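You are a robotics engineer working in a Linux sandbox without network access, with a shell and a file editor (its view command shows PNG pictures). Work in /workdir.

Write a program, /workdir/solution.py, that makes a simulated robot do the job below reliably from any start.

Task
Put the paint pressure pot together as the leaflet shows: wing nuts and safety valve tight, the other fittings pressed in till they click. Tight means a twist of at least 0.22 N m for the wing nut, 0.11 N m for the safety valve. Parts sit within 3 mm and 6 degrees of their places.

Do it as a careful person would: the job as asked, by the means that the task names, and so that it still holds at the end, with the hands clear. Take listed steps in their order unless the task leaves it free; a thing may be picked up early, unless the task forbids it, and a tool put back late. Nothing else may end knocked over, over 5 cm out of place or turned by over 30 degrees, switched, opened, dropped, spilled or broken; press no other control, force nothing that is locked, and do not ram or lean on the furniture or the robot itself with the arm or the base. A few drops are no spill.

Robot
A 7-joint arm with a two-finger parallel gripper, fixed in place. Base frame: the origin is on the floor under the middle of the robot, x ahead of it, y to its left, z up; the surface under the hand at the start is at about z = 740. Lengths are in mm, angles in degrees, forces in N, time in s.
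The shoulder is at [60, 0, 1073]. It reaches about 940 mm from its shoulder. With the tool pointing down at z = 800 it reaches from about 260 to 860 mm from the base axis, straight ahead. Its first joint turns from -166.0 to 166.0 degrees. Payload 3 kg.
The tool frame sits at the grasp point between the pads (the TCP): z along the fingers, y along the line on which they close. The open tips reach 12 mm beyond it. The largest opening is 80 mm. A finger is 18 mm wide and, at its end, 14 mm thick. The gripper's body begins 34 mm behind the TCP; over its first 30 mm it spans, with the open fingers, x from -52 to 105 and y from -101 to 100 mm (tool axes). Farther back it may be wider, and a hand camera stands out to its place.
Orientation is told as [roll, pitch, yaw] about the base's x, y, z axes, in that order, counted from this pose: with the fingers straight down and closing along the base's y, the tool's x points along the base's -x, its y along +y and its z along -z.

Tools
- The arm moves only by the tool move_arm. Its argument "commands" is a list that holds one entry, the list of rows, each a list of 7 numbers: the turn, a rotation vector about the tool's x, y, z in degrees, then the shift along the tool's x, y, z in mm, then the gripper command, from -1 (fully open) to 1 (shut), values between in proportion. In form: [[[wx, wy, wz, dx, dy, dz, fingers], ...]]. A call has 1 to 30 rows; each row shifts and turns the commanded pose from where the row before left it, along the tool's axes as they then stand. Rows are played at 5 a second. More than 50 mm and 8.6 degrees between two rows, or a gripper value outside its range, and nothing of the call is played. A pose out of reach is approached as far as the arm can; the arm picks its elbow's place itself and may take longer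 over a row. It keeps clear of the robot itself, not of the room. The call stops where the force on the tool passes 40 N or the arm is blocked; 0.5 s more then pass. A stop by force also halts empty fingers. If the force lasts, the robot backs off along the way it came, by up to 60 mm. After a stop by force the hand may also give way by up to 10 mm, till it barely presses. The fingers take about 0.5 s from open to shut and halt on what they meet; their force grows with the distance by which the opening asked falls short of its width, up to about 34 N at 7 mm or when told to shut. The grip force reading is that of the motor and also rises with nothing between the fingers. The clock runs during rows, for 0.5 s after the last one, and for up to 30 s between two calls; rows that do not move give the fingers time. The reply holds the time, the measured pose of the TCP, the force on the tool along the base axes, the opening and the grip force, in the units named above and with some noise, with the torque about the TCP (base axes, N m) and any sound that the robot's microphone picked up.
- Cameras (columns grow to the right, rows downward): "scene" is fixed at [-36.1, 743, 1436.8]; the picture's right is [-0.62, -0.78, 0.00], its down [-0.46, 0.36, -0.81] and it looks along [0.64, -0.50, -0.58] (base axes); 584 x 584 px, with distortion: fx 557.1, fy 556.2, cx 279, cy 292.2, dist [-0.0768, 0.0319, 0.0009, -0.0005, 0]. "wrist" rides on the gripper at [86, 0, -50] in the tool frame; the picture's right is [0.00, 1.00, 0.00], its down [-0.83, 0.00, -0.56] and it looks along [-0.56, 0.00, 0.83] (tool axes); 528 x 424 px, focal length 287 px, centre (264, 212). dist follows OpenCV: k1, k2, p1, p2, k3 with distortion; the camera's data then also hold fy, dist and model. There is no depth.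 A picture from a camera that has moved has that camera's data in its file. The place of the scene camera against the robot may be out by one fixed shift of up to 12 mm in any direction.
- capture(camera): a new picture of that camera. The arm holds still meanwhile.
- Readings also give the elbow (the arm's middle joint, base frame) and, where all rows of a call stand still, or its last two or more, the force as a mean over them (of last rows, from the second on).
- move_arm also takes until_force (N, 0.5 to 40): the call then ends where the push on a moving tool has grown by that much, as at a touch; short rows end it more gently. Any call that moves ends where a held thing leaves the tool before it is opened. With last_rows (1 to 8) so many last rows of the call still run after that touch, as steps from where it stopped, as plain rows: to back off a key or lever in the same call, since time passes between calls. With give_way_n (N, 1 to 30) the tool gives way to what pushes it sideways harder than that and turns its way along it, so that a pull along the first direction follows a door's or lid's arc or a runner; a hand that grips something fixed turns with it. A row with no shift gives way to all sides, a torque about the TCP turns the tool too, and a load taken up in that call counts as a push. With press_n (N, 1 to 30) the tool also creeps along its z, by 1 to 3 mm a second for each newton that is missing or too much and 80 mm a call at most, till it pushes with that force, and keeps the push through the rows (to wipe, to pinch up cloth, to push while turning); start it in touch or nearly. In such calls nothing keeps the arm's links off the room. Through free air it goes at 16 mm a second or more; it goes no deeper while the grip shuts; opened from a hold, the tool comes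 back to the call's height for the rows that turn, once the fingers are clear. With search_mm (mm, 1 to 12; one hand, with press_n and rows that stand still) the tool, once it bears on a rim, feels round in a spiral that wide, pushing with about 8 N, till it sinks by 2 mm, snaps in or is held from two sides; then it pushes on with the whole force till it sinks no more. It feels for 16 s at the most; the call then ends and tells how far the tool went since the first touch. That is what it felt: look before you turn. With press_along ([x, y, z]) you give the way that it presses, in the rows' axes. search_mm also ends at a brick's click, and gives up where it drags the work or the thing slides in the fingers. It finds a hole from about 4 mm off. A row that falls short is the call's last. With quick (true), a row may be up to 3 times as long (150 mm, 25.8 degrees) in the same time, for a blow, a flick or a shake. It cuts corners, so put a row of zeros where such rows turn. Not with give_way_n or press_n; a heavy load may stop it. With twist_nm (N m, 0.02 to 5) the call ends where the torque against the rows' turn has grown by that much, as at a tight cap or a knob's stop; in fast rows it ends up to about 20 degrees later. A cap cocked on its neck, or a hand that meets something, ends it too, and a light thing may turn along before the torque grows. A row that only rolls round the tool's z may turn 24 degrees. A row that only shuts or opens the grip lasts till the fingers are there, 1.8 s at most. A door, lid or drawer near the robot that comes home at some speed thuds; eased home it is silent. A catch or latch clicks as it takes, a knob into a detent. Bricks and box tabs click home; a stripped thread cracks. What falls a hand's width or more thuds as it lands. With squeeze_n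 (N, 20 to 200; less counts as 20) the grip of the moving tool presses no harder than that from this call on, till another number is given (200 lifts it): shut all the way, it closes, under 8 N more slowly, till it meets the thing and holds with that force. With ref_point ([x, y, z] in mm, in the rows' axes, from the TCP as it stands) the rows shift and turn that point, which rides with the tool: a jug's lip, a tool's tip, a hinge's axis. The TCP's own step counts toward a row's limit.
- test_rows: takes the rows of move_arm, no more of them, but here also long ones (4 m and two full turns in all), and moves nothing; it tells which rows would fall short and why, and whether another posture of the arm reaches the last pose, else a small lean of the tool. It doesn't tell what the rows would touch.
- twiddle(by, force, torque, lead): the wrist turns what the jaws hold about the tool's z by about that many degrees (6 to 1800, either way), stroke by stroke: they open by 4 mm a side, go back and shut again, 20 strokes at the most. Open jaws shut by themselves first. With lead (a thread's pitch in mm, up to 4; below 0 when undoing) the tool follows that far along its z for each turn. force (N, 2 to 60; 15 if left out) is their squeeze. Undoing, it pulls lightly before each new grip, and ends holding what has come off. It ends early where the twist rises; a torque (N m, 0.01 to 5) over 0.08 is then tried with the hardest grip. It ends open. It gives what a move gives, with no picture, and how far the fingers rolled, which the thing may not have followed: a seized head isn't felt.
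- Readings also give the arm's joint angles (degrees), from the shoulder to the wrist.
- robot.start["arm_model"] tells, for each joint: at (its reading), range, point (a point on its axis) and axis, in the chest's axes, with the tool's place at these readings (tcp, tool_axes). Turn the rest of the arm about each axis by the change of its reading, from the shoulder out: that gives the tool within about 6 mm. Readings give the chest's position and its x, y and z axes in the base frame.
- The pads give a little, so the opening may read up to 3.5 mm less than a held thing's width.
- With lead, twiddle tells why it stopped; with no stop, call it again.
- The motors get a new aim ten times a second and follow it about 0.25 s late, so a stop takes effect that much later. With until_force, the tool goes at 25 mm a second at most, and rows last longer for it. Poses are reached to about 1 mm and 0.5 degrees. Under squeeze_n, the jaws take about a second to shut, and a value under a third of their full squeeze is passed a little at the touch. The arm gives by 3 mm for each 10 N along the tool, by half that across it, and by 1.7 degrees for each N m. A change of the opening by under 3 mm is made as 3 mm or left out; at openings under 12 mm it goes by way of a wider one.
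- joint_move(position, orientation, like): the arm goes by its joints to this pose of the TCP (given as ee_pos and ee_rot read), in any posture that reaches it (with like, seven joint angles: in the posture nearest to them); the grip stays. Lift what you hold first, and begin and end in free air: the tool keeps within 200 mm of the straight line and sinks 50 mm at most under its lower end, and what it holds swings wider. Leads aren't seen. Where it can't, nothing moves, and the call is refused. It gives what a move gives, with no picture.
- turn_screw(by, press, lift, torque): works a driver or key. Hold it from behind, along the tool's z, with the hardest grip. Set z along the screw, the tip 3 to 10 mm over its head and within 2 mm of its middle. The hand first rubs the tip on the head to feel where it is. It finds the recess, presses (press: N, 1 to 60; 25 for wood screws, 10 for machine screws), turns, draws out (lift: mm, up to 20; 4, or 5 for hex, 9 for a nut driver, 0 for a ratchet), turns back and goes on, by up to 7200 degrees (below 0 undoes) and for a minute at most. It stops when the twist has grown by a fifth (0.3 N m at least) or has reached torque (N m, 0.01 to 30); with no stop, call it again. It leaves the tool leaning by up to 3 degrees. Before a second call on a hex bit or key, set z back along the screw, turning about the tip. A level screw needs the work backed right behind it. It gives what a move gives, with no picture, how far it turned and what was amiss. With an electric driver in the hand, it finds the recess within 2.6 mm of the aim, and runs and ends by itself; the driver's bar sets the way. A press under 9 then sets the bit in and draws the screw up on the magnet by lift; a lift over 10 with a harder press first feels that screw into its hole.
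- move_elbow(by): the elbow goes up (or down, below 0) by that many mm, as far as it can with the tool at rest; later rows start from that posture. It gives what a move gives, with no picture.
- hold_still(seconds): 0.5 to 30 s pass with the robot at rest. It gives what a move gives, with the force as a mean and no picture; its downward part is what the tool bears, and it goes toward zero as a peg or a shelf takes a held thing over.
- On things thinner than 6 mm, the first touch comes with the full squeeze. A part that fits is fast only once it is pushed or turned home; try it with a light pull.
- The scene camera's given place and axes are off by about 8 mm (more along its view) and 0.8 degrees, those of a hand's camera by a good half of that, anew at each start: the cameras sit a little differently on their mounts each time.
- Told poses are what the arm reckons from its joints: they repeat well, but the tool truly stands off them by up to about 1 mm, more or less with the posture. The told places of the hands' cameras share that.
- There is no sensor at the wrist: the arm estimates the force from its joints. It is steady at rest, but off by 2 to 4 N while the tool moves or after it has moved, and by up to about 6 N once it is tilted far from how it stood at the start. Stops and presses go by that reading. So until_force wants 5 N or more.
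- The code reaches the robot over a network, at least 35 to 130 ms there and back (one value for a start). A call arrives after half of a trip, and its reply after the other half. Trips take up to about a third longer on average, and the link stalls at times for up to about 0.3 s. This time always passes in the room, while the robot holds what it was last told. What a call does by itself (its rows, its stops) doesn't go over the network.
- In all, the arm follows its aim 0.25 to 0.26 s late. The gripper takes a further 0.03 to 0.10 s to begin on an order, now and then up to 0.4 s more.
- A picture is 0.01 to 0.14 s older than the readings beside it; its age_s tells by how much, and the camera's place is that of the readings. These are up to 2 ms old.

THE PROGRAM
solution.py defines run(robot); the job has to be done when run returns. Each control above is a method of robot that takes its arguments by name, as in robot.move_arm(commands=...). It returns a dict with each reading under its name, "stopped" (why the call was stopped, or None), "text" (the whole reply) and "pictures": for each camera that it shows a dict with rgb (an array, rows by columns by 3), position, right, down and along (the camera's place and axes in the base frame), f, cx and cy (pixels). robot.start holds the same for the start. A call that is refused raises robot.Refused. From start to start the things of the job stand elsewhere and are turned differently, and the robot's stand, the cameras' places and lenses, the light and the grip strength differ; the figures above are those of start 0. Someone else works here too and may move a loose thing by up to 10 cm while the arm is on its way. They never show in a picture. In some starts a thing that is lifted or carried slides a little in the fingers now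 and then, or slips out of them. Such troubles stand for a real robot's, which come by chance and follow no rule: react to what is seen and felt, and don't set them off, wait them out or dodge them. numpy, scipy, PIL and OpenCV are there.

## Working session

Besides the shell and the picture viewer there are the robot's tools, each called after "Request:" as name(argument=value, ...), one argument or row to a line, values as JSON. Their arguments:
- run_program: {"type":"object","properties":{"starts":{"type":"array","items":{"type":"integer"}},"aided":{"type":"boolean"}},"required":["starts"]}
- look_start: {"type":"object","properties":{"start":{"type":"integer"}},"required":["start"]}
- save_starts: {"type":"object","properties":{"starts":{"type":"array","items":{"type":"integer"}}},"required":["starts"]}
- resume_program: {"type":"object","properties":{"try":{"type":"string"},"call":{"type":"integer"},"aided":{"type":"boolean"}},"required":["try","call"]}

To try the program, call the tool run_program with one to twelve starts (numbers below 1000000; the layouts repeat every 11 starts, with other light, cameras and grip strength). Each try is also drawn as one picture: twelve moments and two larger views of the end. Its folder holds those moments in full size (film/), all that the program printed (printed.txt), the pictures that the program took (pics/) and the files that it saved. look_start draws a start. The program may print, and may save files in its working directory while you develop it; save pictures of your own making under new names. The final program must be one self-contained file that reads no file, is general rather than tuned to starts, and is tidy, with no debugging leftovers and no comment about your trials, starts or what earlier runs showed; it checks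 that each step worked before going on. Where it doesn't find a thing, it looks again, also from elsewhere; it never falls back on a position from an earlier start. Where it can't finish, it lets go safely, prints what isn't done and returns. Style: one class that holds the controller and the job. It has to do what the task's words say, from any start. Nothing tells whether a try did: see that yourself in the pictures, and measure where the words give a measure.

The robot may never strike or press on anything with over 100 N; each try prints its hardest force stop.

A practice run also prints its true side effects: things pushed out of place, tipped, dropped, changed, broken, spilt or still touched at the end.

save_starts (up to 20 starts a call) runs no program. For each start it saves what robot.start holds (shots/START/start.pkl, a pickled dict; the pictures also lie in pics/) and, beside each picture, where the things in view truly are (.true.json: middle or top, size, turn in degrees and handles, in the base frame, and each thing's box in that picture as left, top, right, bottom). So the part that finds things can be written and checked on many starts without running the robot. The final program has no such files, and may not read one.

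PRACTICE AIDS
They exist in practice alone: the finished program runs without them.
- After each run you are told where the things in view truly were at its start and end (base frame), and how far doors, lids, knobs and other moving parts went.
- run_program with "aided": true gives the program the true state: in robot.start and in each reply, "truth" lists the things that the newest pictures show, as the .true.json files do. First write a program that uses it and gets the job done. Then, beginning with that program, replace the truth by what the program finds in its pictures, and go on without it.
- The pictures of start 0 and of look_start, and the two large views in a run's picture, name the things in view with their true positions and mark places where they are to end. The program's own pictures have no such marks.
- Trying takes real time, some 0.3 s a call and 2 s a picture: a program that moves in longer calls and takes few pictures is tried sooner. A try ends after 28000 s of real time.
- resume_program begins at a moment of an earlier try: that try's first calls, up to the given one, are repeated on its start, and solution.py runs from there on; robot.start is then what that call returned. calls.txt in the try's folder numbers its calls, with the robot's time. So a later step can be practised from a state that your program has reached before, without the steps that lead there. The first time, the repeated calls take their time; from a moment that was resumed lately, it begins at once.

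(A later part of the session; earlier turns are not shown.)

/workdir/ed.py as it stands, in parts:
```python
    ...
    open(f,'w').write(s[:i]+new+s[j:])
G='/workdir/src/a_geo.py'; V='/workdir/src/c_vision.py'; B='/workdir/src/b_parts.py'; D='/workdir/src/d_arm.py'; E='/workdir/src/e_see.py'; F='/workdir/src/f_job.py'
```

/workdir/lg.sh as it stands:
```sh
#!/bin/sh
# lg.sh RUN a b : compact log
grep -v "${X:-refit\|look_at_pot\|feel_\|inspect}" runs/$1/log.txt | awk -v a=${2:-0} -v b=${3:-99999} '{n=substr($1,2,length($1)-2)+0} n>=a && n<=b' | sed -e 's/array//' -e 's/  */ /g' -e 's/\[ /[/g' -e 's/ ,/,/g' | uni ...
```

```bash
cd /workdir && X='refit\|look_at_pot\|feel_\|inspect\|hunt\|look_at_hold' ./lg.sh 047_start130 | head -48
```

```text
[366] survey nut ([-106.0, 384.0, 8.0], 89); nut ([56.0, 54.0, 151.0], 86); valve ([-150.0, -370.0, 9.0], 0); tube ([-151.0, -170.0, -0
[366] plan_grip nut 75 (([546., 546.4, 764.8, 0., -0., 0., 50.1]), 53, 'lay', 6)
[366] plan_grip nut 36 (([704.6, 215., 905.8, 0., -0., 0., -76.6]), 52, 'stand', 3)
[370] locate nut False None 
[382] look_for nut [552.3 377.3 764.2] t122.9 y38.5 ERR [-1. 0.9 -1.8] (true t123 y38.0)
[382] plan_grip nut 68 (([561.1, 366., 764.8, 0., -0., 0., 91.5]), 54, 'lay', 6)
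[382] plan_grip nut 76 (([546., 546.4, 764.8, 0., -0., 0., 50.1]), 53, 'lay', 6)
[382] plan_grip nut 68 (([561.1, 366., 764.8, 0., -0., 0., 91.5]), 54, 'lay', 6)
[387] locate nut True [553.5 376.8 764.7] t126.0 y37.5 ERR [-0.2 0.6 -1.8] (true t123 y38.0)
[387] plan_grip nut 64 (([561.6, 365.8, 764.8, 0., -0., 0., 90.3]), 54, 'lay', 6)
[396] pick nut op 40.7 hold [-13.9 0.7 0.3] [0.81, 0.0, 0.59]
[400] put_down
[400] plan_grip nut 24 (([548.9, 381.7, 764.8, 0., -0., 0., 105.7]), 54, 'stand', 6)
[400] plan_grip nut 74 (([546., 546.4, 764.8, 0., -0., 0., 50.1]), 53, 'lay', 6)
[400] plan_grip nut 24 (([548.9, 381.7, 764.8, 0., -0., 0., 105.7]), 54, 'stand', 6)
[404] locate nut True [534.7 389.9 760. ] t89.5 y54.8 ERR [0.8 -0.5 0.1] (true t90 y55.0)
[404] plan_grip nut 24 (([548.6, 380., 764.8, 0., -0., 0., 106.7]), 54, 'stand', 6)
[413] pick nut op 39.2 hold [-17.1 -0.4 4.6] [1.0, 0.0, -0.01]
[421] stand_up [544.8 385.5 752. ] t0.0 y-141.5
[421] plan_grip nut 3 (([544.8, 385.5, 768., 0., -0., 0., -0. ]), 36, 'fit', 6)
[421] plan_grip nut 74 (([546., 546.4, 764.8, 0., -0., 0., 50.1]), 53, 'lay', 6)
[421] plan_grip nut 3 (([544.8, 385.5, 768., 0., -0., 0., -0. ]), 36, 'fit', 6)
[425] locate nut True [544.1 385.4 751.7] t0.7 y142.8 ERR [0. -0.6 -0.2] (true t0 y143.0)
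[425] plan_grip nut 3 (([544.1, 385.4, 767.7, 0., 0., -0., 104.3]), 36, 'fit', 6)
[425] plan_grip nut 74 (([546., 546.4, 764.8, 0., -0., 0., 50.1]), 53, 'lay', 6)
[425] plan_grip nut 3 (([544.1, 385.4, 767.7, 0., 0., -0., 104.3]), 36, 'fit', 6)
[429] locate nut True [544.6 385.5 752.3] t0.8 y143.4 ERR [0.4 -0.5 0.4] (true t0 y143.0)
[429] plan_grip nut 1 (([544.6, 385.5, 768.3, 0., -0., 0., 104.9]), 36, 'fit', 6)
[436] pick nut op 16.3 hold [0.5 -0. 16.1] [-0.01, -0.0, -1.0]
[444] bring [-0.5 0.1 20.4] t0.3 y58.0
[447] lower [-0.7 -0.3 7.6] t0.1 y58.1 [-4.3, 0.5, -1.9]
[479] tighten nut [597.7 85.7 893. ] t0.0 y18.9 tight True turned 2199
[483] sight nut [-0.3 0.4 -0.4] t0.5 y26.1 ERR [-1.2 0.1 -0.3] (true t0 y26.0)
[483] STATE nut t 966.8 cpu 112
[483] plan_grip nut 75 (([546., 546.4, 764.8, 0., -0., 0., 50.1]), 53, 'lay', 6)
[486] locate nut True [549.8 529.6 760.1] t90.2 y-171.3 ERR [0.1 -0.4 0.1] (true t90 y-171.0)
[486] plan_grip nut 73 (([547.2, 546.4, 764.8, 0., -0., 0., 50.5]), 54, 'lay', 6)
[495] pick nut op 39.2 hold [17.1 0. 4.7] [-1.0, 0.0, 0.01]
[499] put_down
[499] plan_grip nut 28 (([545.7, 386., 764.8, 0., -0., 0., 104.9]), 54, 'stand', 6)
[503] locate nut True [531.9 396.6 759.9] t89.5 y53.2 ERR [-0.3 -0.1 -0. ] (true t90 y53.0)
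[503] plan_grip nut 24 (([545.4, 386.4, 764.8, 0., -0., 0., 104.5]), 54, 'stand', 6)
[513] pick nut op 39.2 hold [-17.3 0.4 4.7] [1.0, 0.0, -0.01]
[522] stand_up [544.8 385.5 752. ] t0.0 y-141.5
[522] plan_grip nut 3 (([544.8, 385.5, 768., 0., -0., 0., -0. ]), 36, 'fit', 6)
[526] locate nut True [542.3 390.3 751.3] t0.6 y146.2 ERR [0.2 -0.8 -0.6] (true t0 y147.0)
[526] plan_grip nut 3 (([542.3, 390.3, 767.3, -0., -0., 0., 107.2]), 36, 'fit', 6)
[530] locate nut True [542.3 390.6 751.7] t0.9 y147.2 ERR [0.1 -0.5 -0.2] (true t0 y147.0)
```

```bash
cd /workdir && ls && cat mk.sh && wc -l src/*.py && sed -n 70,110p src/e_see.py
```

```text
__pycache__
cal0.pkl
cal_044_start130.pkl
cl.py
cl.txt
devhooks.py
devhooks0.py
devhooks_cl.py
devhooks_drop.py
devhooks_fall.py
devhooks_pinch.py
devtail.py
dv.py
ed.py
kin.py
lg.sh
lg2.sh
lib0.py
m1.py
m2.py
m3.py
m4.py
meas.py
mk.sh
mock.py
mock2.py
mock3.py
mock3_c6.py
mock4.py
mock_c6.py
mont.py
ortho.py
pics
resume.txt
runs
shapefit.py
shots
show.sh
sol_v1.py
solution.py
src
src_c4
src_c5
src_c6
src_c7
src_c8
src_c9
start0
sum.sh
t1.py
t10.py
t11.py
t12.py
t13.py
t14.py
t15.py
t16.py
t17.py
t18.py
t19.py
t2.py
t20.py
t21.py
t22.py
t23.py
t24.py
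t25.py
t26.py
t27.py
t28.py
t29.py
t3.py
t30.py
t31.py
t32.py
t33.py
t34.py
t35.py
t36.py
t37.py
t38.py
t39.py
t4.py
t40.py
t41.py
t42.py
t43.py
t44.py
t45.py
t46.py
t47.py
t48.py
t5.py
t6.py
t7.py
t8.py
t9.py
truth.py
use.sh
x1.py
#!/bin/sh
cd /workdir; cat src/[a-f]_*.py > solution.py
if [ "$1" = dev ]; then python3 - <<'P'
t=open('/workdir/devtail.py').read().replace("exec(open('/workdir/devhooks.py').read())",open('/workdir/devhooks.py').read())
open('/workdir/solution.py','a').write(t)
P
fi
python3 -m py_compile solution.py
  221 src/a_geo.py
  157 src/b_parts.py
  319 src/c_vision.py
  182 src/d_arm.py
  196 src/e_see.py
  450 src/f_job.py
 1525 total
        for lying in (False, True) if kind == "nut" or kind in LYING and self.surveys else (False,):
            rough = resting_matches(views, kind, resting_poses(kind, lying), self.board, centre, reach, others)
            matches += best_of(rough, 4 + int(reach / (30 if lying else 100)))
        found = judged(matches)
        if self.surveys and not is_large(kind) and (kind in BRASS or not found or found[0][0] < 0.45):
            middles = [place(pose, middle_of(kind)) for _, pose in best_of(matches) if self.unclaimed(part, pose)]
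            spots = brass_spots(views) if kind in BRASS else distinct(middles, 15)[:4]
            found += judged(best_of(tumbled_matches(views, kind, spots, others), 10))
        return best_of(found)

    def adopt(self, part, found, least):
        """Gives a part the likeliest pose found, if that is good enough. Each vain look at a place counts against it."""
        def doubt(pose):
            return 0.15 * sum(norm(place(pose, middle_of(part.kind)) - spot) < 15 for spot in part.bare_spots)

        found = [(score - doubt(pose), pose) for score, pose in found if self.unclaimed(part, pose)]
        part.pose = best_of([(least, None), *found])[0][1]

    def refit(self, part, views, pose, doubt):
        others = self.bodies(part)
        pose = fit(views, SHAPES[part.kind], pose, doubt, others)
        return credit(views, SHAPES[part.kind], pose, others), pose

    def survey(self):
        """Passes along the board, each time in another way, and finds all the loose parts anew."""
        x, yaw, height = ((-170, 0, 1000), (-60, 90, 1030), (-170, 0, 1000), (40, -60, 1030))[self.surveys % 4]
        views, found = [], {}
        for y in (-390, -130, 130, 390):
            self.travel(self.drawn_in(raised_to(self.board @ pointing(x, y, 0, yaw), height)))
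            views.append(self.look())
        for part in self.loose():
            part.pose = None
        self.board = fit(views, BOARD, self.board, (2, 2, 0.01, 0.01, 0.01, 1), self.bodies()[1:])
        for part in self.loose():
            if part.kind in HOLDERS:
                score, pose = self.refit(part, views, self.board @ frame(*HOLDERS[part.kind]), (3, 3, 1, 1, 1, 3))
                part.pose = pose if score > 0.38 and self.unclaimed(part, pose) else None
        for part in sorted(self.loose(), key=lambda part: part.kind == "nut"):
            if part.pose is None:
                if part.kind not in found:
                    found[part.kind] = self.hunt(part, views, self.board[:3, 3], 600)
```

```bash
cd /workdir && python3 - <<'P'
exec(open('/workdir/ed.py').read())
import re
p='/workdir/src/e_see.py'
s=open(p).read()
s=s.replace('"""Gives a part the likeliest pose found, if that is good enough. Each vain look at a place counts against it."""','"""Gives a part the likeliest pose found, if good enough. Each vain look at a place counts against it."""')
open(p,'w').write(s)
P
./mk.sh; awk 'length>120' solution.py; cat src/a_geo.py src/b_parts.py
```

```text
"""Assembles the paint pressure pot in the order of its leaflet.

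Things are found by fitting their known shapes to the edges in the hand camera's pictures.
Poses are 4 x 4 matrices in the robot's base frame; lengths are in mm, angles in degrees.
"""
from contextlib import suppress
from functools import lru_cache
from itertools import combinations, product
from types import SimpleNamespace as Record

import cv2
import numpy as np
from scipy.spatial.transform import Rotation

# ---------------------------------------------------------------- poses

UP = np.array([0.0, 0.0, 1.0])
FINGERS_DOWN = np.diag([-1.0, 1.0, -1.0, 1.0])
inverse = np.linalg.inv
norm = np.linalg.norm


def frame(x=0.0, y=0.0, z=0.0, yaw=0.0, pitch=0.0, roll=0.0):
    pose = np.eye(4)
    pose[:3, :3] = Rotation.from_euler("xyz", [roll, pitch, yaw], degrees=True).as_matrix()
    pose[:3, 3] = x, y, z
    return pose


def place(pose, points):
    return np.asarray(points, float) @ pose[:3, :3].T + pose[:3, 3]


def shifted(pose, by):
    pose = pose.copy()
    pose[:3, 3] += by
    return pose


def turned(pose, rotation_vector, about=None):
    """The pose turned by a rotation vector (base axes) about a point, by default its origin."""
    about = pose[:3, 3] if about is None else np.asarray(about, float)
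    turn = np.eye(4)
    turn[:3, :3] = Rotation.from_rotvec(rotation_vector, degrees=True).as_matrix()
    turn[:3, 3] = about - turn[:3, :3] @ about
    return turn @ pose


def turn_of(matrix):
    return Rotation.from_matrix(matrix[:3, :3]).as_rotvec(degrees=True)


def swing(start, end):
    """The shortest rotation vector that takes one direction to another."""
    axis = np.cross(start, end)
    return axis / max(norm(axis), 1e-9) * np.degrees(np.arctan2(norm(axis), np.dot(start, end)))


def tilt(pose):
    return float(np.degrees(np.arccos(np.clip(pose[2, 2], -1, 1))))


def heading(vector):
    return float(np.degrees(np.arctan2(vector[1], vector[0])))


def apart(a, b):
    return float(norm(a[:3, 3] - b[:3, 3]))


def wrapped(angle, period=360.0):
    return (angle + period / 2) % period - period / 2


def raised_to(pose, z):
    return shifted(pose, UP * (z - pose[2, 3]))


def levelled(pose):
    return turned(pose, swing(pose[:3, 2], UP))


def mean_pose(poses):
    mean = shifted(np.eye(4), np.mean([pose[:3, 3] for pose in poses], 0))
    mean[:3, :3] = Rotation.from_matrix([pose[:3, :3] for pose in poses]).mean().as_matrix()
    return mean


# ---------------------------------------------------------------- shapes


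def ring(radius, count):
    angle = np.arange(count) * 2 * np.pi / count
    return radius * np.stack([np.cos(angle), np.sin(angle)], 1)


def at_height(outline, z):
    return np.column_stack([outline, np.full(len(outline), float(z))])


def line_points(starts, ends, spacing):
    """Points at about that spacing along straight lines, with their tangents."""
    lengths = norm(ends - starts, axis=1)
    counts = np.round(lengths / spacing).astype(int)
    line = np.repeat(np.arange(len(counts)), counts)
    share = (np.arange(len(line)) - (np.cumsum(counts) - counts)[line] + 0.5) / counts[line]
    run = (ends - starts)[line]
    return starts[line] + share[:, None] * run, run / lengths[line, None]


def make_solid(skin, smooth=False, **form):
    middle = (skin.min(0) + skin.max(0)) / 2
    return Record(skin=skin, middle=middle, size=norm(skin - middle, axis=1).max(), smooth=smooth, **form)


def cylinder(radius, z0, z1, at=(0, 0), bore=0.0, top=None, smooth=False):
    """A round solid along z. With top, its radius runs to that value. Of a smooth one only the outline shows."""
    radii = radius, radius if top is None else top
    skin = [at_height(ring(r, 8 + int(1.5 * r)) + at, z)
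            for r, z in np.linspace((radii[0], z0), (radii[1], z1), 2 + int((z1 - z0) / 12))]
    return make_solid(np.vstack(skin), smooth, round=True, radii=radii, z=(z0, z1), at=np.array(at, float), bore=bore)


def prism(outline, z0, z1, axes=(0, 1, 2)):
    """A convex outline drawn out from z0 to z1. axes tells which column is x, y and z."""
    low, high = (at_height(np.array(outline, float), z)[:, list(axes)] for z in (z0, z1))
    onward = np.roll(low, -1, 0)
    normals = np.vstack([np.cross(onward - low, high - low), high[:2] - low[:2]])
    anchors = np.vstack([low, low[0], high[0]])
    normals *= (np.sign(((anchors - (low + high).mean(0) / 2) * normals).sum(1)) / norm(normals, axis=1))[:, None]
    starts, ends = np.vstack([low, high, low]), np.vstack([onward, np.roll(high, -1, 0), high])
    return make_solid(np.vstack([low, high, line_points(starts, ends, 5)[0]]), round=False, normals=normals,
                      offsets=(normals * anchors).sum(1), starts=starts, ends=ends)


def box(x0, x1, y0, y1, z0, z1):
    return prism([(x0, y0), (x1, y0), (x1, y1), (x0, y1)], z0, z1)


def hexagon(radius, z0, z1, at=(0, 0)):
    return prism(ring(radius, 6) + at, z0, z1)


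def solid_edges(solid, eye, spacing):
    """Points and tangents along a solid's edges and along its outline as seen from the eye."""
    if not solid.round:
        return [line_points(solid.starts, solid.ends, spacing)]
    found = []
    for radius, z in [*zip(solid.radii, solid.z), *((solid.bore, z) for z in solid.z if solid.bore)]:
        unit = ring(1.0, max(6, int(2 * np.pi * radius / spacing)))
        found.append((at_height(radius * unit + solid.at, z), at_height(unit[:, ::-1] * (-1, 1), 0)))
    to_eye = eye[:2] - solid.at
    slope = (solid.radii[1] - solid.radii[0]) / (solid.z[1] - solid.z[0])
    cosine = (solid.radii[0] + slope * (eye[2] - solid.z[0])) / max(norm(to_eye), 1e-6)
    if abs(cosine) < 1:
        angle = np.arctan2(to_eye[1], to_eye[0]) + np.arccos(cosine) * np.array([-1, 1])
        unit = np.stack([np.cos(angle), np.sin(angle)], 1)
        found.append(line_points(*(at_height(r * unit + solid.at, z) for r, z in zip(solid.radii, solid.z)), spacing))
    return found


def within_radius(start, run, radius, growth):
    """The stretch of each ray (start + t * run) that lies within radius + t * growth of the z axis."""
    a = (run[:, :2] ** 2).sum(1) - growth ** 2
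    b = (start[:, :2] * run[:, :2]).sum(1) - radius * growth
    a = np.where(np.abs(a) < 1e-9, 1e-9, a)
    root = np.sqrt(np.maximum(b * b - a * ((start[:, :2] ** 2).sum(1) - radius ** 2), 0))
    first, last = (-b - root) / a, (-b + root) / a
    steep = a < 0
    return (np.where(steep & (growth < 0), -np.inf, first), np.where(steep & (growth > 0), np.inf, last))


def hidden(solids, points, eye, skin=0.2):
    """Which points have one of the solids between them and the eye."""
    run = eye - points
    run[np.abs(run) < 1e-9] = 1e-9
    blocked = np.zeros(len(points), bool)
    for solid in solids:
        if solid.round:
            start = points - (*solid.at, 0)
            ends = (np.array([solid.z[0] + skin, solid.z[1] - skin]) - start[:, 2:]) / run[:, 2:]
            slope = (solid.radii[1] - solid.radii[0]) / (solid.z[1] - solid.z[0])
            radius = solid.radii[0] - skin + slope * (start[:, 2] - solid.z[0])
            first, last = within_radius(start, run, radius, slope * run[:, 2])
            first, last = np.maximum(first, ends.min(1)).clip(min=0), np.minimum(last, ends.max(1)).clip(max=1)
            inside = first < last
            if solid.bore:
                opens, closes = within_radius(start, run, solid.bore + skin, np.zeros(len(run)))
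                inside &= (first < opens) | (last > closes)
        else:
            rate = run @ solid.normals.T + 1e-12
            reach = (solid.offsets - skin - points @ solid.normals.T) / rate
            inside = np.where(rate < 0, reach, 0).max(1).clip(min=0) < np.where(rate > 0, reach, 1).min(1).clip(max=1)
        blocked |= inside
    return blocked


def outside(solid, points):
    """How far at least each point lies outside a solid."""
    if not solid.round:
        return (points @ solid.normals.T - solid.offsets).max(1)
    radius, z = norm(points[:, :2] - solid.at, axis=1), points[:, 2]
    inner = solid.bore - radius if solid.bore else z - np.inf
    return np.max([radius - max(solid.radii), inner, solid.z[0] - z, z - solid.z[1]], axis=0)


def touches(bodies, others, margin):
    """Whether any of the bodies, given as (shape, pose), comes within the margin of one of the others."""
    for (shape, pose), (other, other_pose) in product(bodies, others):
        there = inverse(other_pose) @ pose
        middles, sizes = place(there, [solid.middle for solid in shape]), np.array([solid.size for solid in shape])
        for obstacle in other:
            for index in np.flatnonzero(outside(obstacle, middles) - sizes < margin):
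                if (outside(obstacle, place(there, shape[index].skin)).min() < margin
                        or outside(shape[index], place(inverse(there), obstacle.skin)).min() < margin):
                    return True
    return False


def skin_of(shape):
    return np.vstack([solid.skin for solid in shape])


# ---------------------------------------------------------------- the parts, each from its base up

STUDS = [(-58.7, 58.7), (58.7, -58.7), (-58.7, -58.7), (58.7, 58.7)]
WING = np.array([(8.3, 2.4), (17.2, 6.9), (21.2, 15.2), (19.6, 22.1), (13, 22.2), (8.3, 13.2)])

SHAPES = {
    "pot": [cylinder(62.8, 0, 133, bore=59.8), cylinder(95, 125, 130, bore=62.6), cylinder(62, 0, 5),
            *(cylinder(3.9, 130, 157, at) for at in STUDS)],
    "liner": [cylinder(56.4, 0, 122.3, bore=53.2)],
    "gasket": [cylinder(75.9, 0, 5, bore=64.5)],
    "lid": [cylinder(95.2, 0, 5.8), cylinder(14, 6, 35.6, bore=5.9), cylinder(10.8, 6, 23.4, (0, -50), bore=5),
            cylinder(11.6, 6, 17.6, (0, 45.8), bore=5.2), hexagon(10.4, 6, 18.3, (-50, 0)),
            cylinder(4.8, 18.2, 18.3, (-50, 0)), *(cylinder(4.2, 5.7, 5.8, at) for at in STUDS)],
    "nut": [cylinder(8.4, 0, 12.4, bore=4.1), *(prism(WING * (side, 1), -1.8, 1.8, (0, 2, 1)) for side in (1, -1))],
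    "valve": [hexagon(12.4, 11, 24.8), cylinder(5, 2, 11), cylinder(7.8, 24.8, 39.6), cylinder(3, 39.6, 44.8),
              cylinder(5.8, 44.8, 47.8)],
    "tube": [cylinder(10.8, 134.7, 150.6), cylinder(4.7, 0, 134.7), cylinder(6.1, 150.6, 163.8),
             cylinder(6.5, 163.8, 171, top=5.4)],
    "gauge": [cylinder(20.8, 24.4, 41.7), cylinder(5, 0, 24.4), cylinder(18.2, 42.2, 42.3)],
    "regulator": [cylinder(18.1, 17.5, 39.8, smooth=True), cylinder(15.2, 14, 17.5, top=18.1, smooth=True),
                  cylinder(18.1, 39.8, 44.4, top=15, smooth=True), cylinder(15, 30, 50), cylinder(5.2, 0, 14),
                  cylinder(5, 50, 59.2), cylinder(5, 59.2, 62.2, top=3)],
    "knob": [cylinder(15.5, 0, 20.8), cylinder(15.2, 20.8, 23.3, top=11.5, smooth=True),
             cylinder(11.5, 23.3, 24.9, top=4, smooth=True)],
}


def handling(width, grip, seat, on="lid", spare=20.0, wall=0.0, entry=12.0, stop=0.0):
    """How a part is taken and where it goes.

    The jaws come with spare room (below 0: they spread inside it) and hold it at the opening width, at the height
    grip over its base, and on its wall if that radius is given. Its seat is told from the base of the part that it
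    goes on. It first meets that part entry above its seat, and is let go stop above it.
    """
    return Record(width=width, grip=grip, seat=seat, on=on, spare=spare, wall=wall, entry=entry, stop=stop,
                  shut=0.0 if spare > 0 else 80.0)


LEAFLET = [("liner", handling(77.5, 121, (0, 0, 5), "pot", spare=-24, entry=128, stop=1)),
           ("gasket", handling(11, 13, (0, 0, 130), "pot", wall=70.2, entry=3, stop=2.6)),
           ("lid", handling(28, 26, (0, 0, 135), "pot", spare=14, entry=22)),
           *(("nut", handling(16.5, 16, (*stud, 141), "pot", entry=16, stop=8)) for stud in STUDS),
           ("valve", handling(22.5, 25.4, (-50, 0, 8), entry=10.5, stop=5)),
           ("tube", handling(21.5, 151, (0, 45.8, -117), entry=134.5)),
           ("gauge", handling(41, 36, (0, -50, 10), entry=13)),
           ("regulator", handling(35.5, 35, (0, 0, 21.7), entry=14)),
           ("knob", handling(31, 18, (0, 0, 50.8), "regulator"))]
PUSH_FITS = ("tube", "gauge", "regulator", "knob")

# The jaws work at height over the seat, between the openings shut and open. They fit at phase from the part's x axis
# and again every period degrees, and turn by lag before the part follows. It goes down in about travel degrees.
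# A stroke ends at the twist stop (N m); the twist that is enough is twice the one asked for.
SCREWS = {
    "nut": Record(height=20.5, shut=20, open=52, phase=0, period=180, lag=37, travel=2200, stop=0.55, enough=0.44),
    "valve": Record(height=27, shut=0, open=34, phase=30, period=60, lag=0, travel=1150, stop=0.35, enough=0.22),
}

# The board that the kit lies on and what stands round it, from the middle of the pot's foot.
BOARD_HEIGHT = 752.0
BOARD = [box(-215, 145, -450, 450, -12, 0), box(-175, -125, -195, -145, 0, 60), box(-175, -125, -395, -202, 0, 20)]
STANDS = [*(box(-40, 120, y - 5, y + 5, 0, 12) for y in (-235, -165)),
          *(box(-45, 75, y - 5, y + 5, 0, 12) for y in (190, 290)),
          *(cylinder(3.3, 0, 13, (-170, y)) for y in (180, 250, 320, 390)),
          box(-80, 80, -15, 15, 0, 13), box(-15, 15, -80, 80, 0, 13)]
ROOM = [box(-255, 595, -600, 600, -40, -12), box(-255, 595, -620, -600, -12, 600), box(175, 400, -50, 560, -12, 260)]
BENCH = [*BOARD, *SHAPES["pot"], cylinder(95, 12, 18, (15, 240)), cylinder(76.3, 12, 17, (40, -200), 64.2)]
UNDER_FLANGE = [cylinder(107, 0, 125, bore=63)]
ELBOW_ROOM = [cylinder(40, 4, 45), cylinder(112, 45, 150)]
HOLDERS = {"gasket": (40, -200, 12), "lid": (15, 240, 12), "valve": (-150, -370, 9), "tube": (-150, -170, 0),
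           "gauge": (-150, -305, 6), "regulator": (-150, -235, 6)}

# The ways in which a part can lie: how far it is tipped over, and how far rolled about its own axis.
LYING = {"nut": [(90, 0), (90, -25), (90, 25), (124, 0)], "valve": [(94, 0), (94, 30)],
         "tube": [(87.4, 0)], "gauge": [(90, 0), (58, 0)], "regulator": [(90, 0)], "knob": [(90, 0)],
         "gasket": [(over, 0) for over in (15, 30, 45, 60, 72, 84)]}

# How far the parts that aren't round may spin in the fingers.
SPINS = {"lid": 9, "nut": 21}

# Where a lying nut can be pinched: across its axis and along it.
NUT_PINCHES = [(0, 17), (0, 14), (0, 21), (0, 9), (0, 4), (0, -4), *product((-22, -15, 15, 22), (4, 12, 20))]

# Colours: the black and red parts show little green; two others have the middle of their brass at these heights.
MOST_GREEN = {"gasket": 0.45, "regulator": 0.42, "knob": 0.65}
BRASS = {"valve": 23, "tube": 149}


def middle_of(kind):
    skin = skin_of(SHAPES[kind])
    return (skin.min(0) + skin.max(0)) / 2


def is_large(kind):
    return SHAPES[kind][0].size > 50


def standing(part):
    return tilt(part.pose) < 45 or is_large(part.kind)


def sits_right(kind, off):
    """Whether a part that shows at this pose, told from its seat, is home. Large parts are measured more finely."""
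    if is_large(kind):
        return norm(off[:2, 3]) < 2.5 and off[2, 3] + 70 * np.sin(np.radians(tilt(off))) < 1.8
    return norm(off[:2, 3]) < 3 and off[2, 3] < 2.5 and tilt(off) < 6


def resting_poses(kind, lying):
    """The poses in which a part stands, or lies, on level ground, with its middle over the origin."""
    yaws = {"nut": range(0, 180, 15), "lid": range(0, 360, 10), "valve": (0, 20, 40)}.get(kind, (0,))
    turns = [frame(yaw=yaw) for yaw in yaws]
    if kind == "knob":
        turns += [frame(yaw=yaw, roll=25) for yaw in range(0, 360, 60)]
    if lying:
        turns = [frame(yaw=yaw, roll=over) @ frame(yaw=roll)
                 for yaw in range(0, 360, 5 if kind == "tube" else 15) for over, roll in LYING[kind]]
    poses = [shifted(turn, (*-place(turn, middle_of(kind))[:2], -place(turn, skin_of(SHAPES[kind]))[:, 2].min()))
             for turn in turns]
    return poses + [shifted(pose, UP * 12) for pose in poses if kind in ("gasket", "lid")]


def ground_under(board, points):
    """The height of what lies under each point: the closed pot, a holder, the board or the table; else NaN."""
    flat = place(inverse(board), points) * (1, 1, 0)
    floors = [cylinder(95, 0, 141), *BOARD[::-1], ROOM[0]]
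    over = [outside(solid, flat + UP * solid.middle[2]) <= 0 for solid in floors]
    return board[2, 3] + np.select(over, [solid.skin[:, 2].max() for solid in floors], np.nan)


# ---------------------------------------------------------------- the hand, in the tool's axes

FINGERTIP = 12.3
REACH = 708.0
UPPER_ARM, FOREARM, FOREARM_CRANK = 326.6, 392.8, 12.1
PALM = [prism([(-24, -31), (24, -31), (35, -100), (-35, -100)], -105, 105, (0, 2, 1)),
        box(-56, 110, -22, 22, -95, -52), box(70, 110, -22, 22, -52, -41), cylinder(50, -210, -100)]
WRIST = [cylinder(68, -68, 68)]


@lru_cache(maxsize=None)
def fingers(width, short=0.0):
    pad = np.array([(0, FINGERTIP - short), (13.5, FINGERTIP - short), (15, -9), (0, -9)])
    shank = np.array([(0, -9), (15, -9), (28, -36), (8, -36)])
    return [prism((outline + (width / 2, 0)) * (side, 1), -10, 10, (2, 0, 1))
            for outline in (pad, shank) for side in (1, -1)]


def pointing(x=0.0, y=0.0, z=0.0, yaw=0.0, lean=0.0):
    """A tool pose with the fingers down; a positive lean about the closing axis lifts the camera."""
    return frame(x, y, z, yaw, lean) @ FINGERS_DOWN


def lifted(part, tool):
    """Where the tool goes first with a part: straight up if it stands, maybe in a holder; else back the way it came."""
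    return shifted(tool, UP * 20) if standing(part) else tool @ frame(z=-36)
```

```bash
cd /workdir && cat src/c_vision.py
```

```text
# ---------------------------------------------------------------- pictures


def make_view(picture):
    """A picture with its edges. Its screens are (shape, pose) pairs that always stand in its way."""
    rgb, focal = picture["rgb"], picture["f"]
    if picture.get("dist") is not None:
        lens = np.array([[focal, 0, picture["cx"]], [0, picture.get("fy", focal), picture["cy"]], [0, 0, 1]])
        ideal = lens.copy()
        ideal[1, 1] = focal
        rgb = cv2.undistort(rgb, lens, np.array(picture["dist"], float), None, ideal)
    pose = np.eye(4)
    left, _, right = np.linalg.svd(np.array([picture[axis] for axis in ("right", "down", "along")]).T)
    pose[:3, :3], pose[:3, 3] = left @ right, picture["position"]
    tone = cv2.GaussianBlur(np.sqrt(rgb.astype(np.float32) + 4), (0, 0), 0.8)
    dx, dy = cv2.Sobel(tone, cv2.CV_32F, 1, 0) / 8, cv2.Sobel(tone, cv2.CV_32F, 0, 1) / 8
    grain = float(np.median(np.sqrt((dx ** 2 + dy ** 2).sum(2))))
    return Record(rgb=rgb, focal=focal, centre=np.array([picture["cx"], picture["cy"]]) - 0.5,
                  size=np.array(rgb.shape[1::-1]), pose=pose, dx=dx, dy=dy,
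                  faint=max(0.12, 2.5 * grain), screens=[], maps={})


def project(view, points):
    local = (points - view.pose[:3, 3]) @ view.pose[:3, :3]
    depth = np.maximum(local[..., 2:], 1.0)
    return view.focal * local[..., :2] / depth + view.centre, depth[..., 0]


def in_picture(view, pixels, border=3):
    return ((pixels > border) & (pixels < view.size - 1 - border)).all(-1)


def in_sight(view, points, others=()):
    seen = in_picture(view, project(view, points)[0])
    for shape, pose in [*view.screens, *others]:
        back = inverse(pose)
        seen[seen] = ~hidden(shape, place(back, points[seen]), place(back, view.pose[:3, 3]))
    return seen


def contour(view, shape, pose, others=(), gap=4.0):
    """The edge points of a shape that show in a view, about gap pixels apart.

    Gives the points, their normals in the picture, and the share that nothing else hides.
    """
    eye = place(inverse(pose), view.pose[:3, 3])
    spacing = gap * norm(eye - shape[0].middle) / view.focal
    edges = [(points, tangents, points + solid.smooth * (points - eye))
             for solid in shape for points, tangents in solid_edges(solid, eye, spacing)]
    points, tangents, probes = (np.vstack(column) for column in zip(*edges))
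    front = ~hidden(shape, probes, eye)
    points, tangents = place(pose, points[front]), tangents[front] @ pose[:3, :3].T
    seen = in_sight(view, points, others)
    points, tangents = points[seen], tangents[seen]
    run = (project(view, points + 0.1 * tangents)[0] - project(view, points)[0]) * 10 * spacing / gap
    length = norm(run, axis=1)
    long = length > 0.25
    return points[long], (run[:, ::-1] * (1, -1))[long] / length[long, None], seen.mean() if len(seen) else 0.0


def nearest_edges(view, pixels, normals, span):
    """How far along its normal each pixel's best edge lies, within span, and how clear it is (0 to 1)."""
    steps = np.arange(-span - 0.5, span + 0.6, 0.5)
    spots = (pixels[:, None] + steps[:, None] * normals[:, None]).astype(np.float32)
    dx, dy = (cv2.remap(d, spots[..., 0], spots[..., 1], cv2.INTER_CUBIC) for d in (view.dx, view.dy))
    nx, ny = normals.T[:, :, None, None]
    across, along = norm(dx * nx + dy * ny, axis=2), norm(dx * ny - dy * nx, axis=2)
    before, middle, after = across[:, :-2], across[:, 1:-1], across[:, 2:]
    strength = np.maximum(across - 1.5 * along, 0)[:, 1:-1] * ((middle >= before) & (middle > after))
    clear = strength ** 2 / (strength ** 2 + view.faint ** 2)
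    merit = strength / (strength + 3 * view.faint) * np.exp(-0.5 * (steps[1:-1] / span) ** 2)
    best = np.arange(len(pixels)), merit.argmax(1)
    between = 0.25 * (before - after)[best] / np.minimum((before + after - 2 * middle)[best], -1e-6)
    return steps[1:-1][best[1]] + between.clip(-0.25, 0.25), clear[best]


def edge_equations(view, shape, pose, others, span):
    """Weighted equations that pull a shape's edges onto the picture's: points, slopes and misses."""
    points, normals, _ = contour(view, shape, pose, others, gap=3.0)
    if len(points) < 5:
        return np.zeros((0, 3)), np.zeros((0, 3)), np.zeros(0), np.zeros(0)
    pixels, depth = project(view, points)
    miss, clear = nearest_edges(view, pixels, normals, span)
    slope = np.column_stack([view.focal * normals, -(normals * (pixels - view.centre)).sum(1)]) / depth[:, None]
    return points, slope @ view.pose[:3, :3].T, miss, clear


def motion_rows(points, slope, about):
    """How the edges move in the picture as a body shifts (mm) and turns (degrees) about a point."""
    return np.hstack([slope, np.radians(np.cross(points - about, slope))])


def robust_step(rows, miss, clear, span, doubt, drift):
    """The change of the unknowns that best meets the edges, held back by doubt about their drift."""
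    step = np.zeros(rows.shape[1])
    stiffness = 1 / np.asarray(doubt, float) ** 2
    for scale in (span, span / 2, span / 4):
        weight = clear / (1 + ((miss - rows @ step) / max(scale, 0.35)) ** 2) / max(1.0, span / 2) ** 2
        step = np.linalg.solve(rows.T @ (rows * weight[:, None]) + np.diag(stiffness),
                               rows.T @ (weight * miss) - stiffness * drift)
    return step


def fit(views, shape, pose, doubt, others=(), spans=(5, 3, 2, 1.5, 1.5), axes=None):
    """The pose near the given one at which the shape best meets the views' edges.

    doubt tells how far the pose may be out: along each of the axes, then about each of them. These are given as a
    pose; by default they are the base's axes, drawn through the shape's middle.
    """
    axes = frame(*place(pose, shape[0].middle)) if axes is None else axes
    drift, pivot, axes = np.zeros(6), axes[:3, 3], np.kron(np.eye(2), axes[:3, :3])
    for span in spans:
        points, slope, miss, clear = (np.concatenate(column) for column in
                                      zip(*(edge_equations(view, shape, pose, others, span) for view in views)))
        step = robust_step(motion_rows(points, slope, pivot) @ axes, miss, clear, span, doubt, drift)
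        pose, drift = shifted(turned(pose, (axes @ step)[3:], pivot), (axes @ step)[:3]), drift + step
    return pose


def fit_mount(views, shape, poses):
    """How the camera sits on the hand, from the poses at which one upright thing showed in several views.

    Gives the camera's pose in the tool's axes and the thing's pose; the views are corrected.
    """
    pose = levelled(raised_to(mean_pose(poses), BOARD_HEIGHT))
    mount = mean_pose([inverse(view.tool) @ pose @ inverse(seen) @ view.pose for view, seen in zip(views, poses)])
    for span in (4, 3, 2, 1.5, 1.5):
        equations = []
        for view in views:
            view.pose = view.tool @ mount
            points, slope, miss, clear = edge_equations(view, shape, pose, (), span)
            camera = -motion_rows(points, slope, view.pose[:3, 3]) @ np.kron(np.eye(2), view.pose[:3, :3])
            equations.append((np.hstack([camera, motion_rows(points, slope, pose[:3, 3])[:, (0, 1, 5)]]), miss, clear))
        step = robust_step(*(np.concatenate(column) for column in zip(*equations)), span, [10] * 9, np.zeros(9))
        mount = mount @ shifted(turned(np.eye(4), step[3:6]), step[:3])
        pose = shifted(turned(pose, UP * step[8]), (*step[6:8], 0))
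    for view in views:
        view.pose = view.tool @ mount
    return mount, pose


def support(view, shape, pose, others=()):
    """The share of a shape's visible edges that the picture bears out, and the share that is visible."""
    points, normals, visible = contour(view, shape, pose, others, gap=2.0)
    if len(points) < 12:
        return 0.0, 0.0
    miss, clear = nearest_edges(view, project(view, points)[0], normals, 1.5)
    return float((clear * np.exp(-0.5 * (miss / 0.9) ** 2)).mean()), visible


def edge_maps(view, slack):
    """For eight edge directions, how well each pixel lies on such an edge, within slack pixels."""
    if slack not in view.maps:
        xx, xy, yy = (view.dx ** 2).sum(2), (view.dx * view.dy).sum(2), (view.dy ** 2).sum(2)
        power, direction = np.hypot(xx - yy, 2 * xy), np.arctan2(2 * xy, xx - yy)
        clear = power / (power + (2 * view.faint) ** 2)
        disc = cv2.getStructuringElement(cv2.MORPH_ELLIPSE, (2 * slack - 1,) * 2)
        maps = np.array([cv2.GaussianBlur(cv2.dilate(
            clear * np.maximum(np.cos(direction - k * np.pi / 4), 0).astype(np.float32) ** 2, disc), (0, 0), slack / 2)
            for k in range(8)])
        view.maps[slack] = maps - 0.6 * maps.mean(0)
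    return view.maps[slack]


def slide(view, shape, pose, shifts, others=(), slack=2, gap=5.0):
    """Tries a pose at each of the shifts; gives the best match and that pose."""
    points, normals, visible = contour(view, shape, pose, others, gap)
    if len(points) < 10 or visible < 0.25:
        return -1.0, pose
    keep = slice(None, None, 1 + len(points) // 150)
    direction = np.round(np.arctan2(normals[keep, 1], normals[keep, 0]) * 8 / np.pi).astype(int) % 8
    pixels = np.round(project(view, points[keep] + shifts[:, None])[0]).astype(int).clip(0, view.size - 1)
    match = edge_maps(view, slack)[direction, pixels[..., 1], pixels[..., 0]].mean(1)
    return float(match.max()), shifted(pose, shifts[match.argmax()])


def grid(reach, step):
    line = np.arange(-int(reach / step), int(reach / step) + 1) * step
    return at_height(np.stack(np.meshgrid(line, line), -1).reshape(-1, 2), 0)


def credit(views, shape, pose, others):
    """How well the views that show a shape bear it out, from 0 to 1; the nearer ones count more."""
    scores, visible = np.array([support(view, shape, pose, others) for view in views]).T
    weights = visible ** 2 / np.array([apart(view.pose, pose) for view in views]) ** 2
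    return float(scores @ weights / weights.sum()) if visible.max() > 0.3 else 0.0


def without(view, others):
    """A copy of a view with the edges of known things wiped out."""
    keep = np.ones(view.dx.shape[:2], np.uint8)
    for shape, pose in others:
        for pixel in project(view, contour(view, shape, pose, others, gap=2.0)[0])[0]:
            cv2.circle(keep, pixel.round().astype(int).tolist(), 2, 0, -1)
    return Record(**{**vars(view), "dx": view.dx * keep[..., None], "dy": view.dy * keep[..., None], "maps": {}})


def busy_ranges(view, points, size, others):
    """How far from the camera each point is; infinite where it is hidden or nothing shows round it."""
    pixels, depth = project(view, points)
    shown = in_sight(view, points, others) & in_picture(view, pixels, 12)
    if shown.any():
        window = int(2 * size * view.focal / np.median(depth[shown])) + 1
        busy = cv2.blur(edge_maps(view, 3).max(0), (window, window)) * window
        shown[shown] = busy[tuple(pixels[shown].astype(int).T[::-1])] > 3
    return np.where(shown, norm(points - view.pose[:3, 3], axis=1), np.inf)


def blueness(view):
    """How much blue each pixel shows for its green, as a share of what wood does."""
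    if "blue" not in view.maps:
        _, green, blue = cv2.GaussianBlur(view.rgb.astype(np.float32) + 6, (0, 0), 1.2).transpose(2, 0, 1)
        view.maps["blue"] = blue / green / np.percentile(blue / green, 10)
    return view.maps["blue"]


def colour_credit(view, kind, pose):
    """By how much the colour of a part's body speaks for it or against it."""
    body = SHAPES[kind][0]
    pixels = project(view, place(pose, body.middle + 0.92 * (body.skin - body.middle)))[0]
    pixels = tuple(pixels.round().astype(int).clip(0, view.size - 1).T[::-1])
    if kind in BRASS:
        return 1.25 if np.median(blueness(view)[pixels]) < 0.8 else 0.5
    green = view.rgb[..., 1]
    return 1.0 if np.median(green[pixels]) < MOST_GREEN.get(kind, 9) * np.percentile(green, 80) else 0.5


def best_of(found, count=None):
    return sorted(found, key=lambda pair: -pair[0])[:count]


def distinct(spots, gap):
    kept = []
    for spot in spots:
        if all(norm(spot - other) > gap for other in kept):
            kept.append(spot)
    return kept


def resting_matches(views, kind, poses, board, centre, reach, others):
    """Rough matches, as (match, pose), of a part that rests in one of the poses within reach of a point."""
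    shape, middle = SHAPES[kind], place(poses[0], middle_of(kind))
    size = norm(skin_of(shape) - middle_of(kind), axis=1).max()
    step = (6 if size > 50 else 3.3) * np.clip(min(norm(view.pose[:3, 3] - centre) for view in views) / 300, 0.6, 1)
    spots = grid(reach, step) + centre
    spots[:, 2] = ground_under(board, spots)
    spots = spots[np.isfinite(spots[:, 2]) & (place(inverse(board), spots)[:, 0] < 200)]
    ranges = np.array([busy_ranges(view, spots + middle, size, others) for view in views])
    shown = np.isfinite(ranges.min(0))
    tiles = np.column_stack([ranges.argmin(0), spots[:, :2] // (16 * step)]).astype(int)[shown]
    matches = []
    for tile in np.unique(tiles, axis=0):
        group = spots[shown][(tiles == tile).all(1)]
        spot = group[norm(group - group.mean(0), axis=1).argmin()]
        matches += best_of((slide(views[tile[0]], shape, shifted(pose, spot), group - spot, slack=3)
                            for pose in poses), 2)
    return matches


def brass_spots(views):
    """The points in space at which two views show a patch of brass, which has far less blue than wood."""
    rays, spots = [], []
    for view in views:
        _, _, patches, middles = cv2.connectedComponentsWithStats((blueness(view) < 0.65).astype(np.uint8))
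        ways = at_height((middles[1:][patches[1:, cv2.CC_STAT_AREA] > 40] - view.centre) / view.focal, 1)
        rays += [(view.pose[:3, 3], way) for way in ways @ view.pose[:3, :3].T]
    for (eye, way), (other_eye, other_way) in combinations(rays, 2):
        depths = np.linalg.lstsq(np.column_stack([way, -other_way]), other_eye - eye, rcond=None)[0]
        ends = np.array([eye + depths[0] * way, other_eye + depths[1] * other_way])
        if depths.min() > 60 and norm(ends[0] - ends[1]) < 8 and -15 < ends[0, 2] - BOARD_HEIGHT < 250:
            spots.append(ends.mean(0))
    return distinct(spots, 6)


def tumbled_matches(views, kind, spots, others):
    """Rough matches of a part, however it leans, with its brass head or else its middle at one of the spots."""
    anchor, step, reach = (UP * BRASS[kind], 6, 4) if kind in BRASS else (middle_of(kind), 18, 8)
    turns = [frame(yaw=yaw, roll=over) @ frame(yaw=spin) @ frame(*-anchor) for over in range(0, 181, step)
             for yaw in np.linspace(0, 360, 1 + int(360 / step * np.sin(np.radians(over))), endpoint=False)
             for spin in range(0, 180, 30 if kind == "nut" else 180)]
    matches = []
    for spot in spots:
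        seeing = [(view, grid(reach, 2) @ view.pose[:3, :3].T) for view in views
                  if in_sight(view, spot[None], others)[0]]
        if seeing and not touches([([cylinder(0.1, 0, 0.1)], frame(*spot))], others, 2):
            poses = [shifted(turn, spot) for turn in turns if spot[2] + turn[2, 3] > BOARD_HEIGHT - 20]
            tries = [[slide(view, SHAPES[kind], pose, shifts, slack=3) for view, shifts in seeing] for pose in poses]
            tries = best_of(((np.mean([match for match, _ in row]), row) for row in tries), 4)
            matches += [(match, mean_pose([pose for _, pose in row])) for match, row in tries]
    return matches


def refine(views, kind, pose, others):
    """Fits a part from a rough match. Gives (credit, pose)."""
    shape = SHAPES[kind]
    near = [view for view in views if contour(view, shape, pose, others)[2] > 0.3] or views
    pose = fit(near, shape, pose, (5, 5, 2, 4, 4, 10), others, spans=(6, 4, 3))
    pose = fit(near, shape, pose, (5, 5, 5, 10, 10, 10), others, spans=(4, 3, 2, 1.5, 1.5))
    visible = max(contour(view, shape, pose, others)[2] for view in near)
    colour = max(colour_credit(view, kind, pose) for view in near)
    return credit(near, shape, pose, others) * min(1, visible / 0.8) * colour, pose


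def find_bench(view, shoulder):
    """The board's pose from a wide view of the room, or None if the board doesn't show."""
    tries = []
    for spot in grid(900, 210) + (*shoulder[:2], BOARD_HEIGHT):
        if 350 < norm((spot - shoulder)[:2]) < 1000 and in_picture(view, project(view, spot)[0]):
            for yaw in heading(spot - shoulder) + np.arange(-72, 73, 4):
                tries.append(slide(view, BENCH, frame(*spot, yaw), grid(100, 10), slack=4, gap=12))
    fits = [fit([view], BENCH, pose, (15, 15, 15, 1, 1, 3), spans=(10, 8, 5, 3, 2, 2))
            for _, pose in best_of(tries, 8)]
    scores = [support(view, BENCH, pose)[0] for pose in fits]
    if not fits or max(scores) < 0.4:
        return None
    pose = fits[int(np.argmax(scores))]
    return frame(*pose[:2, 3], BOARD_HEIGHT, heading(pose[:3, 0]))
```

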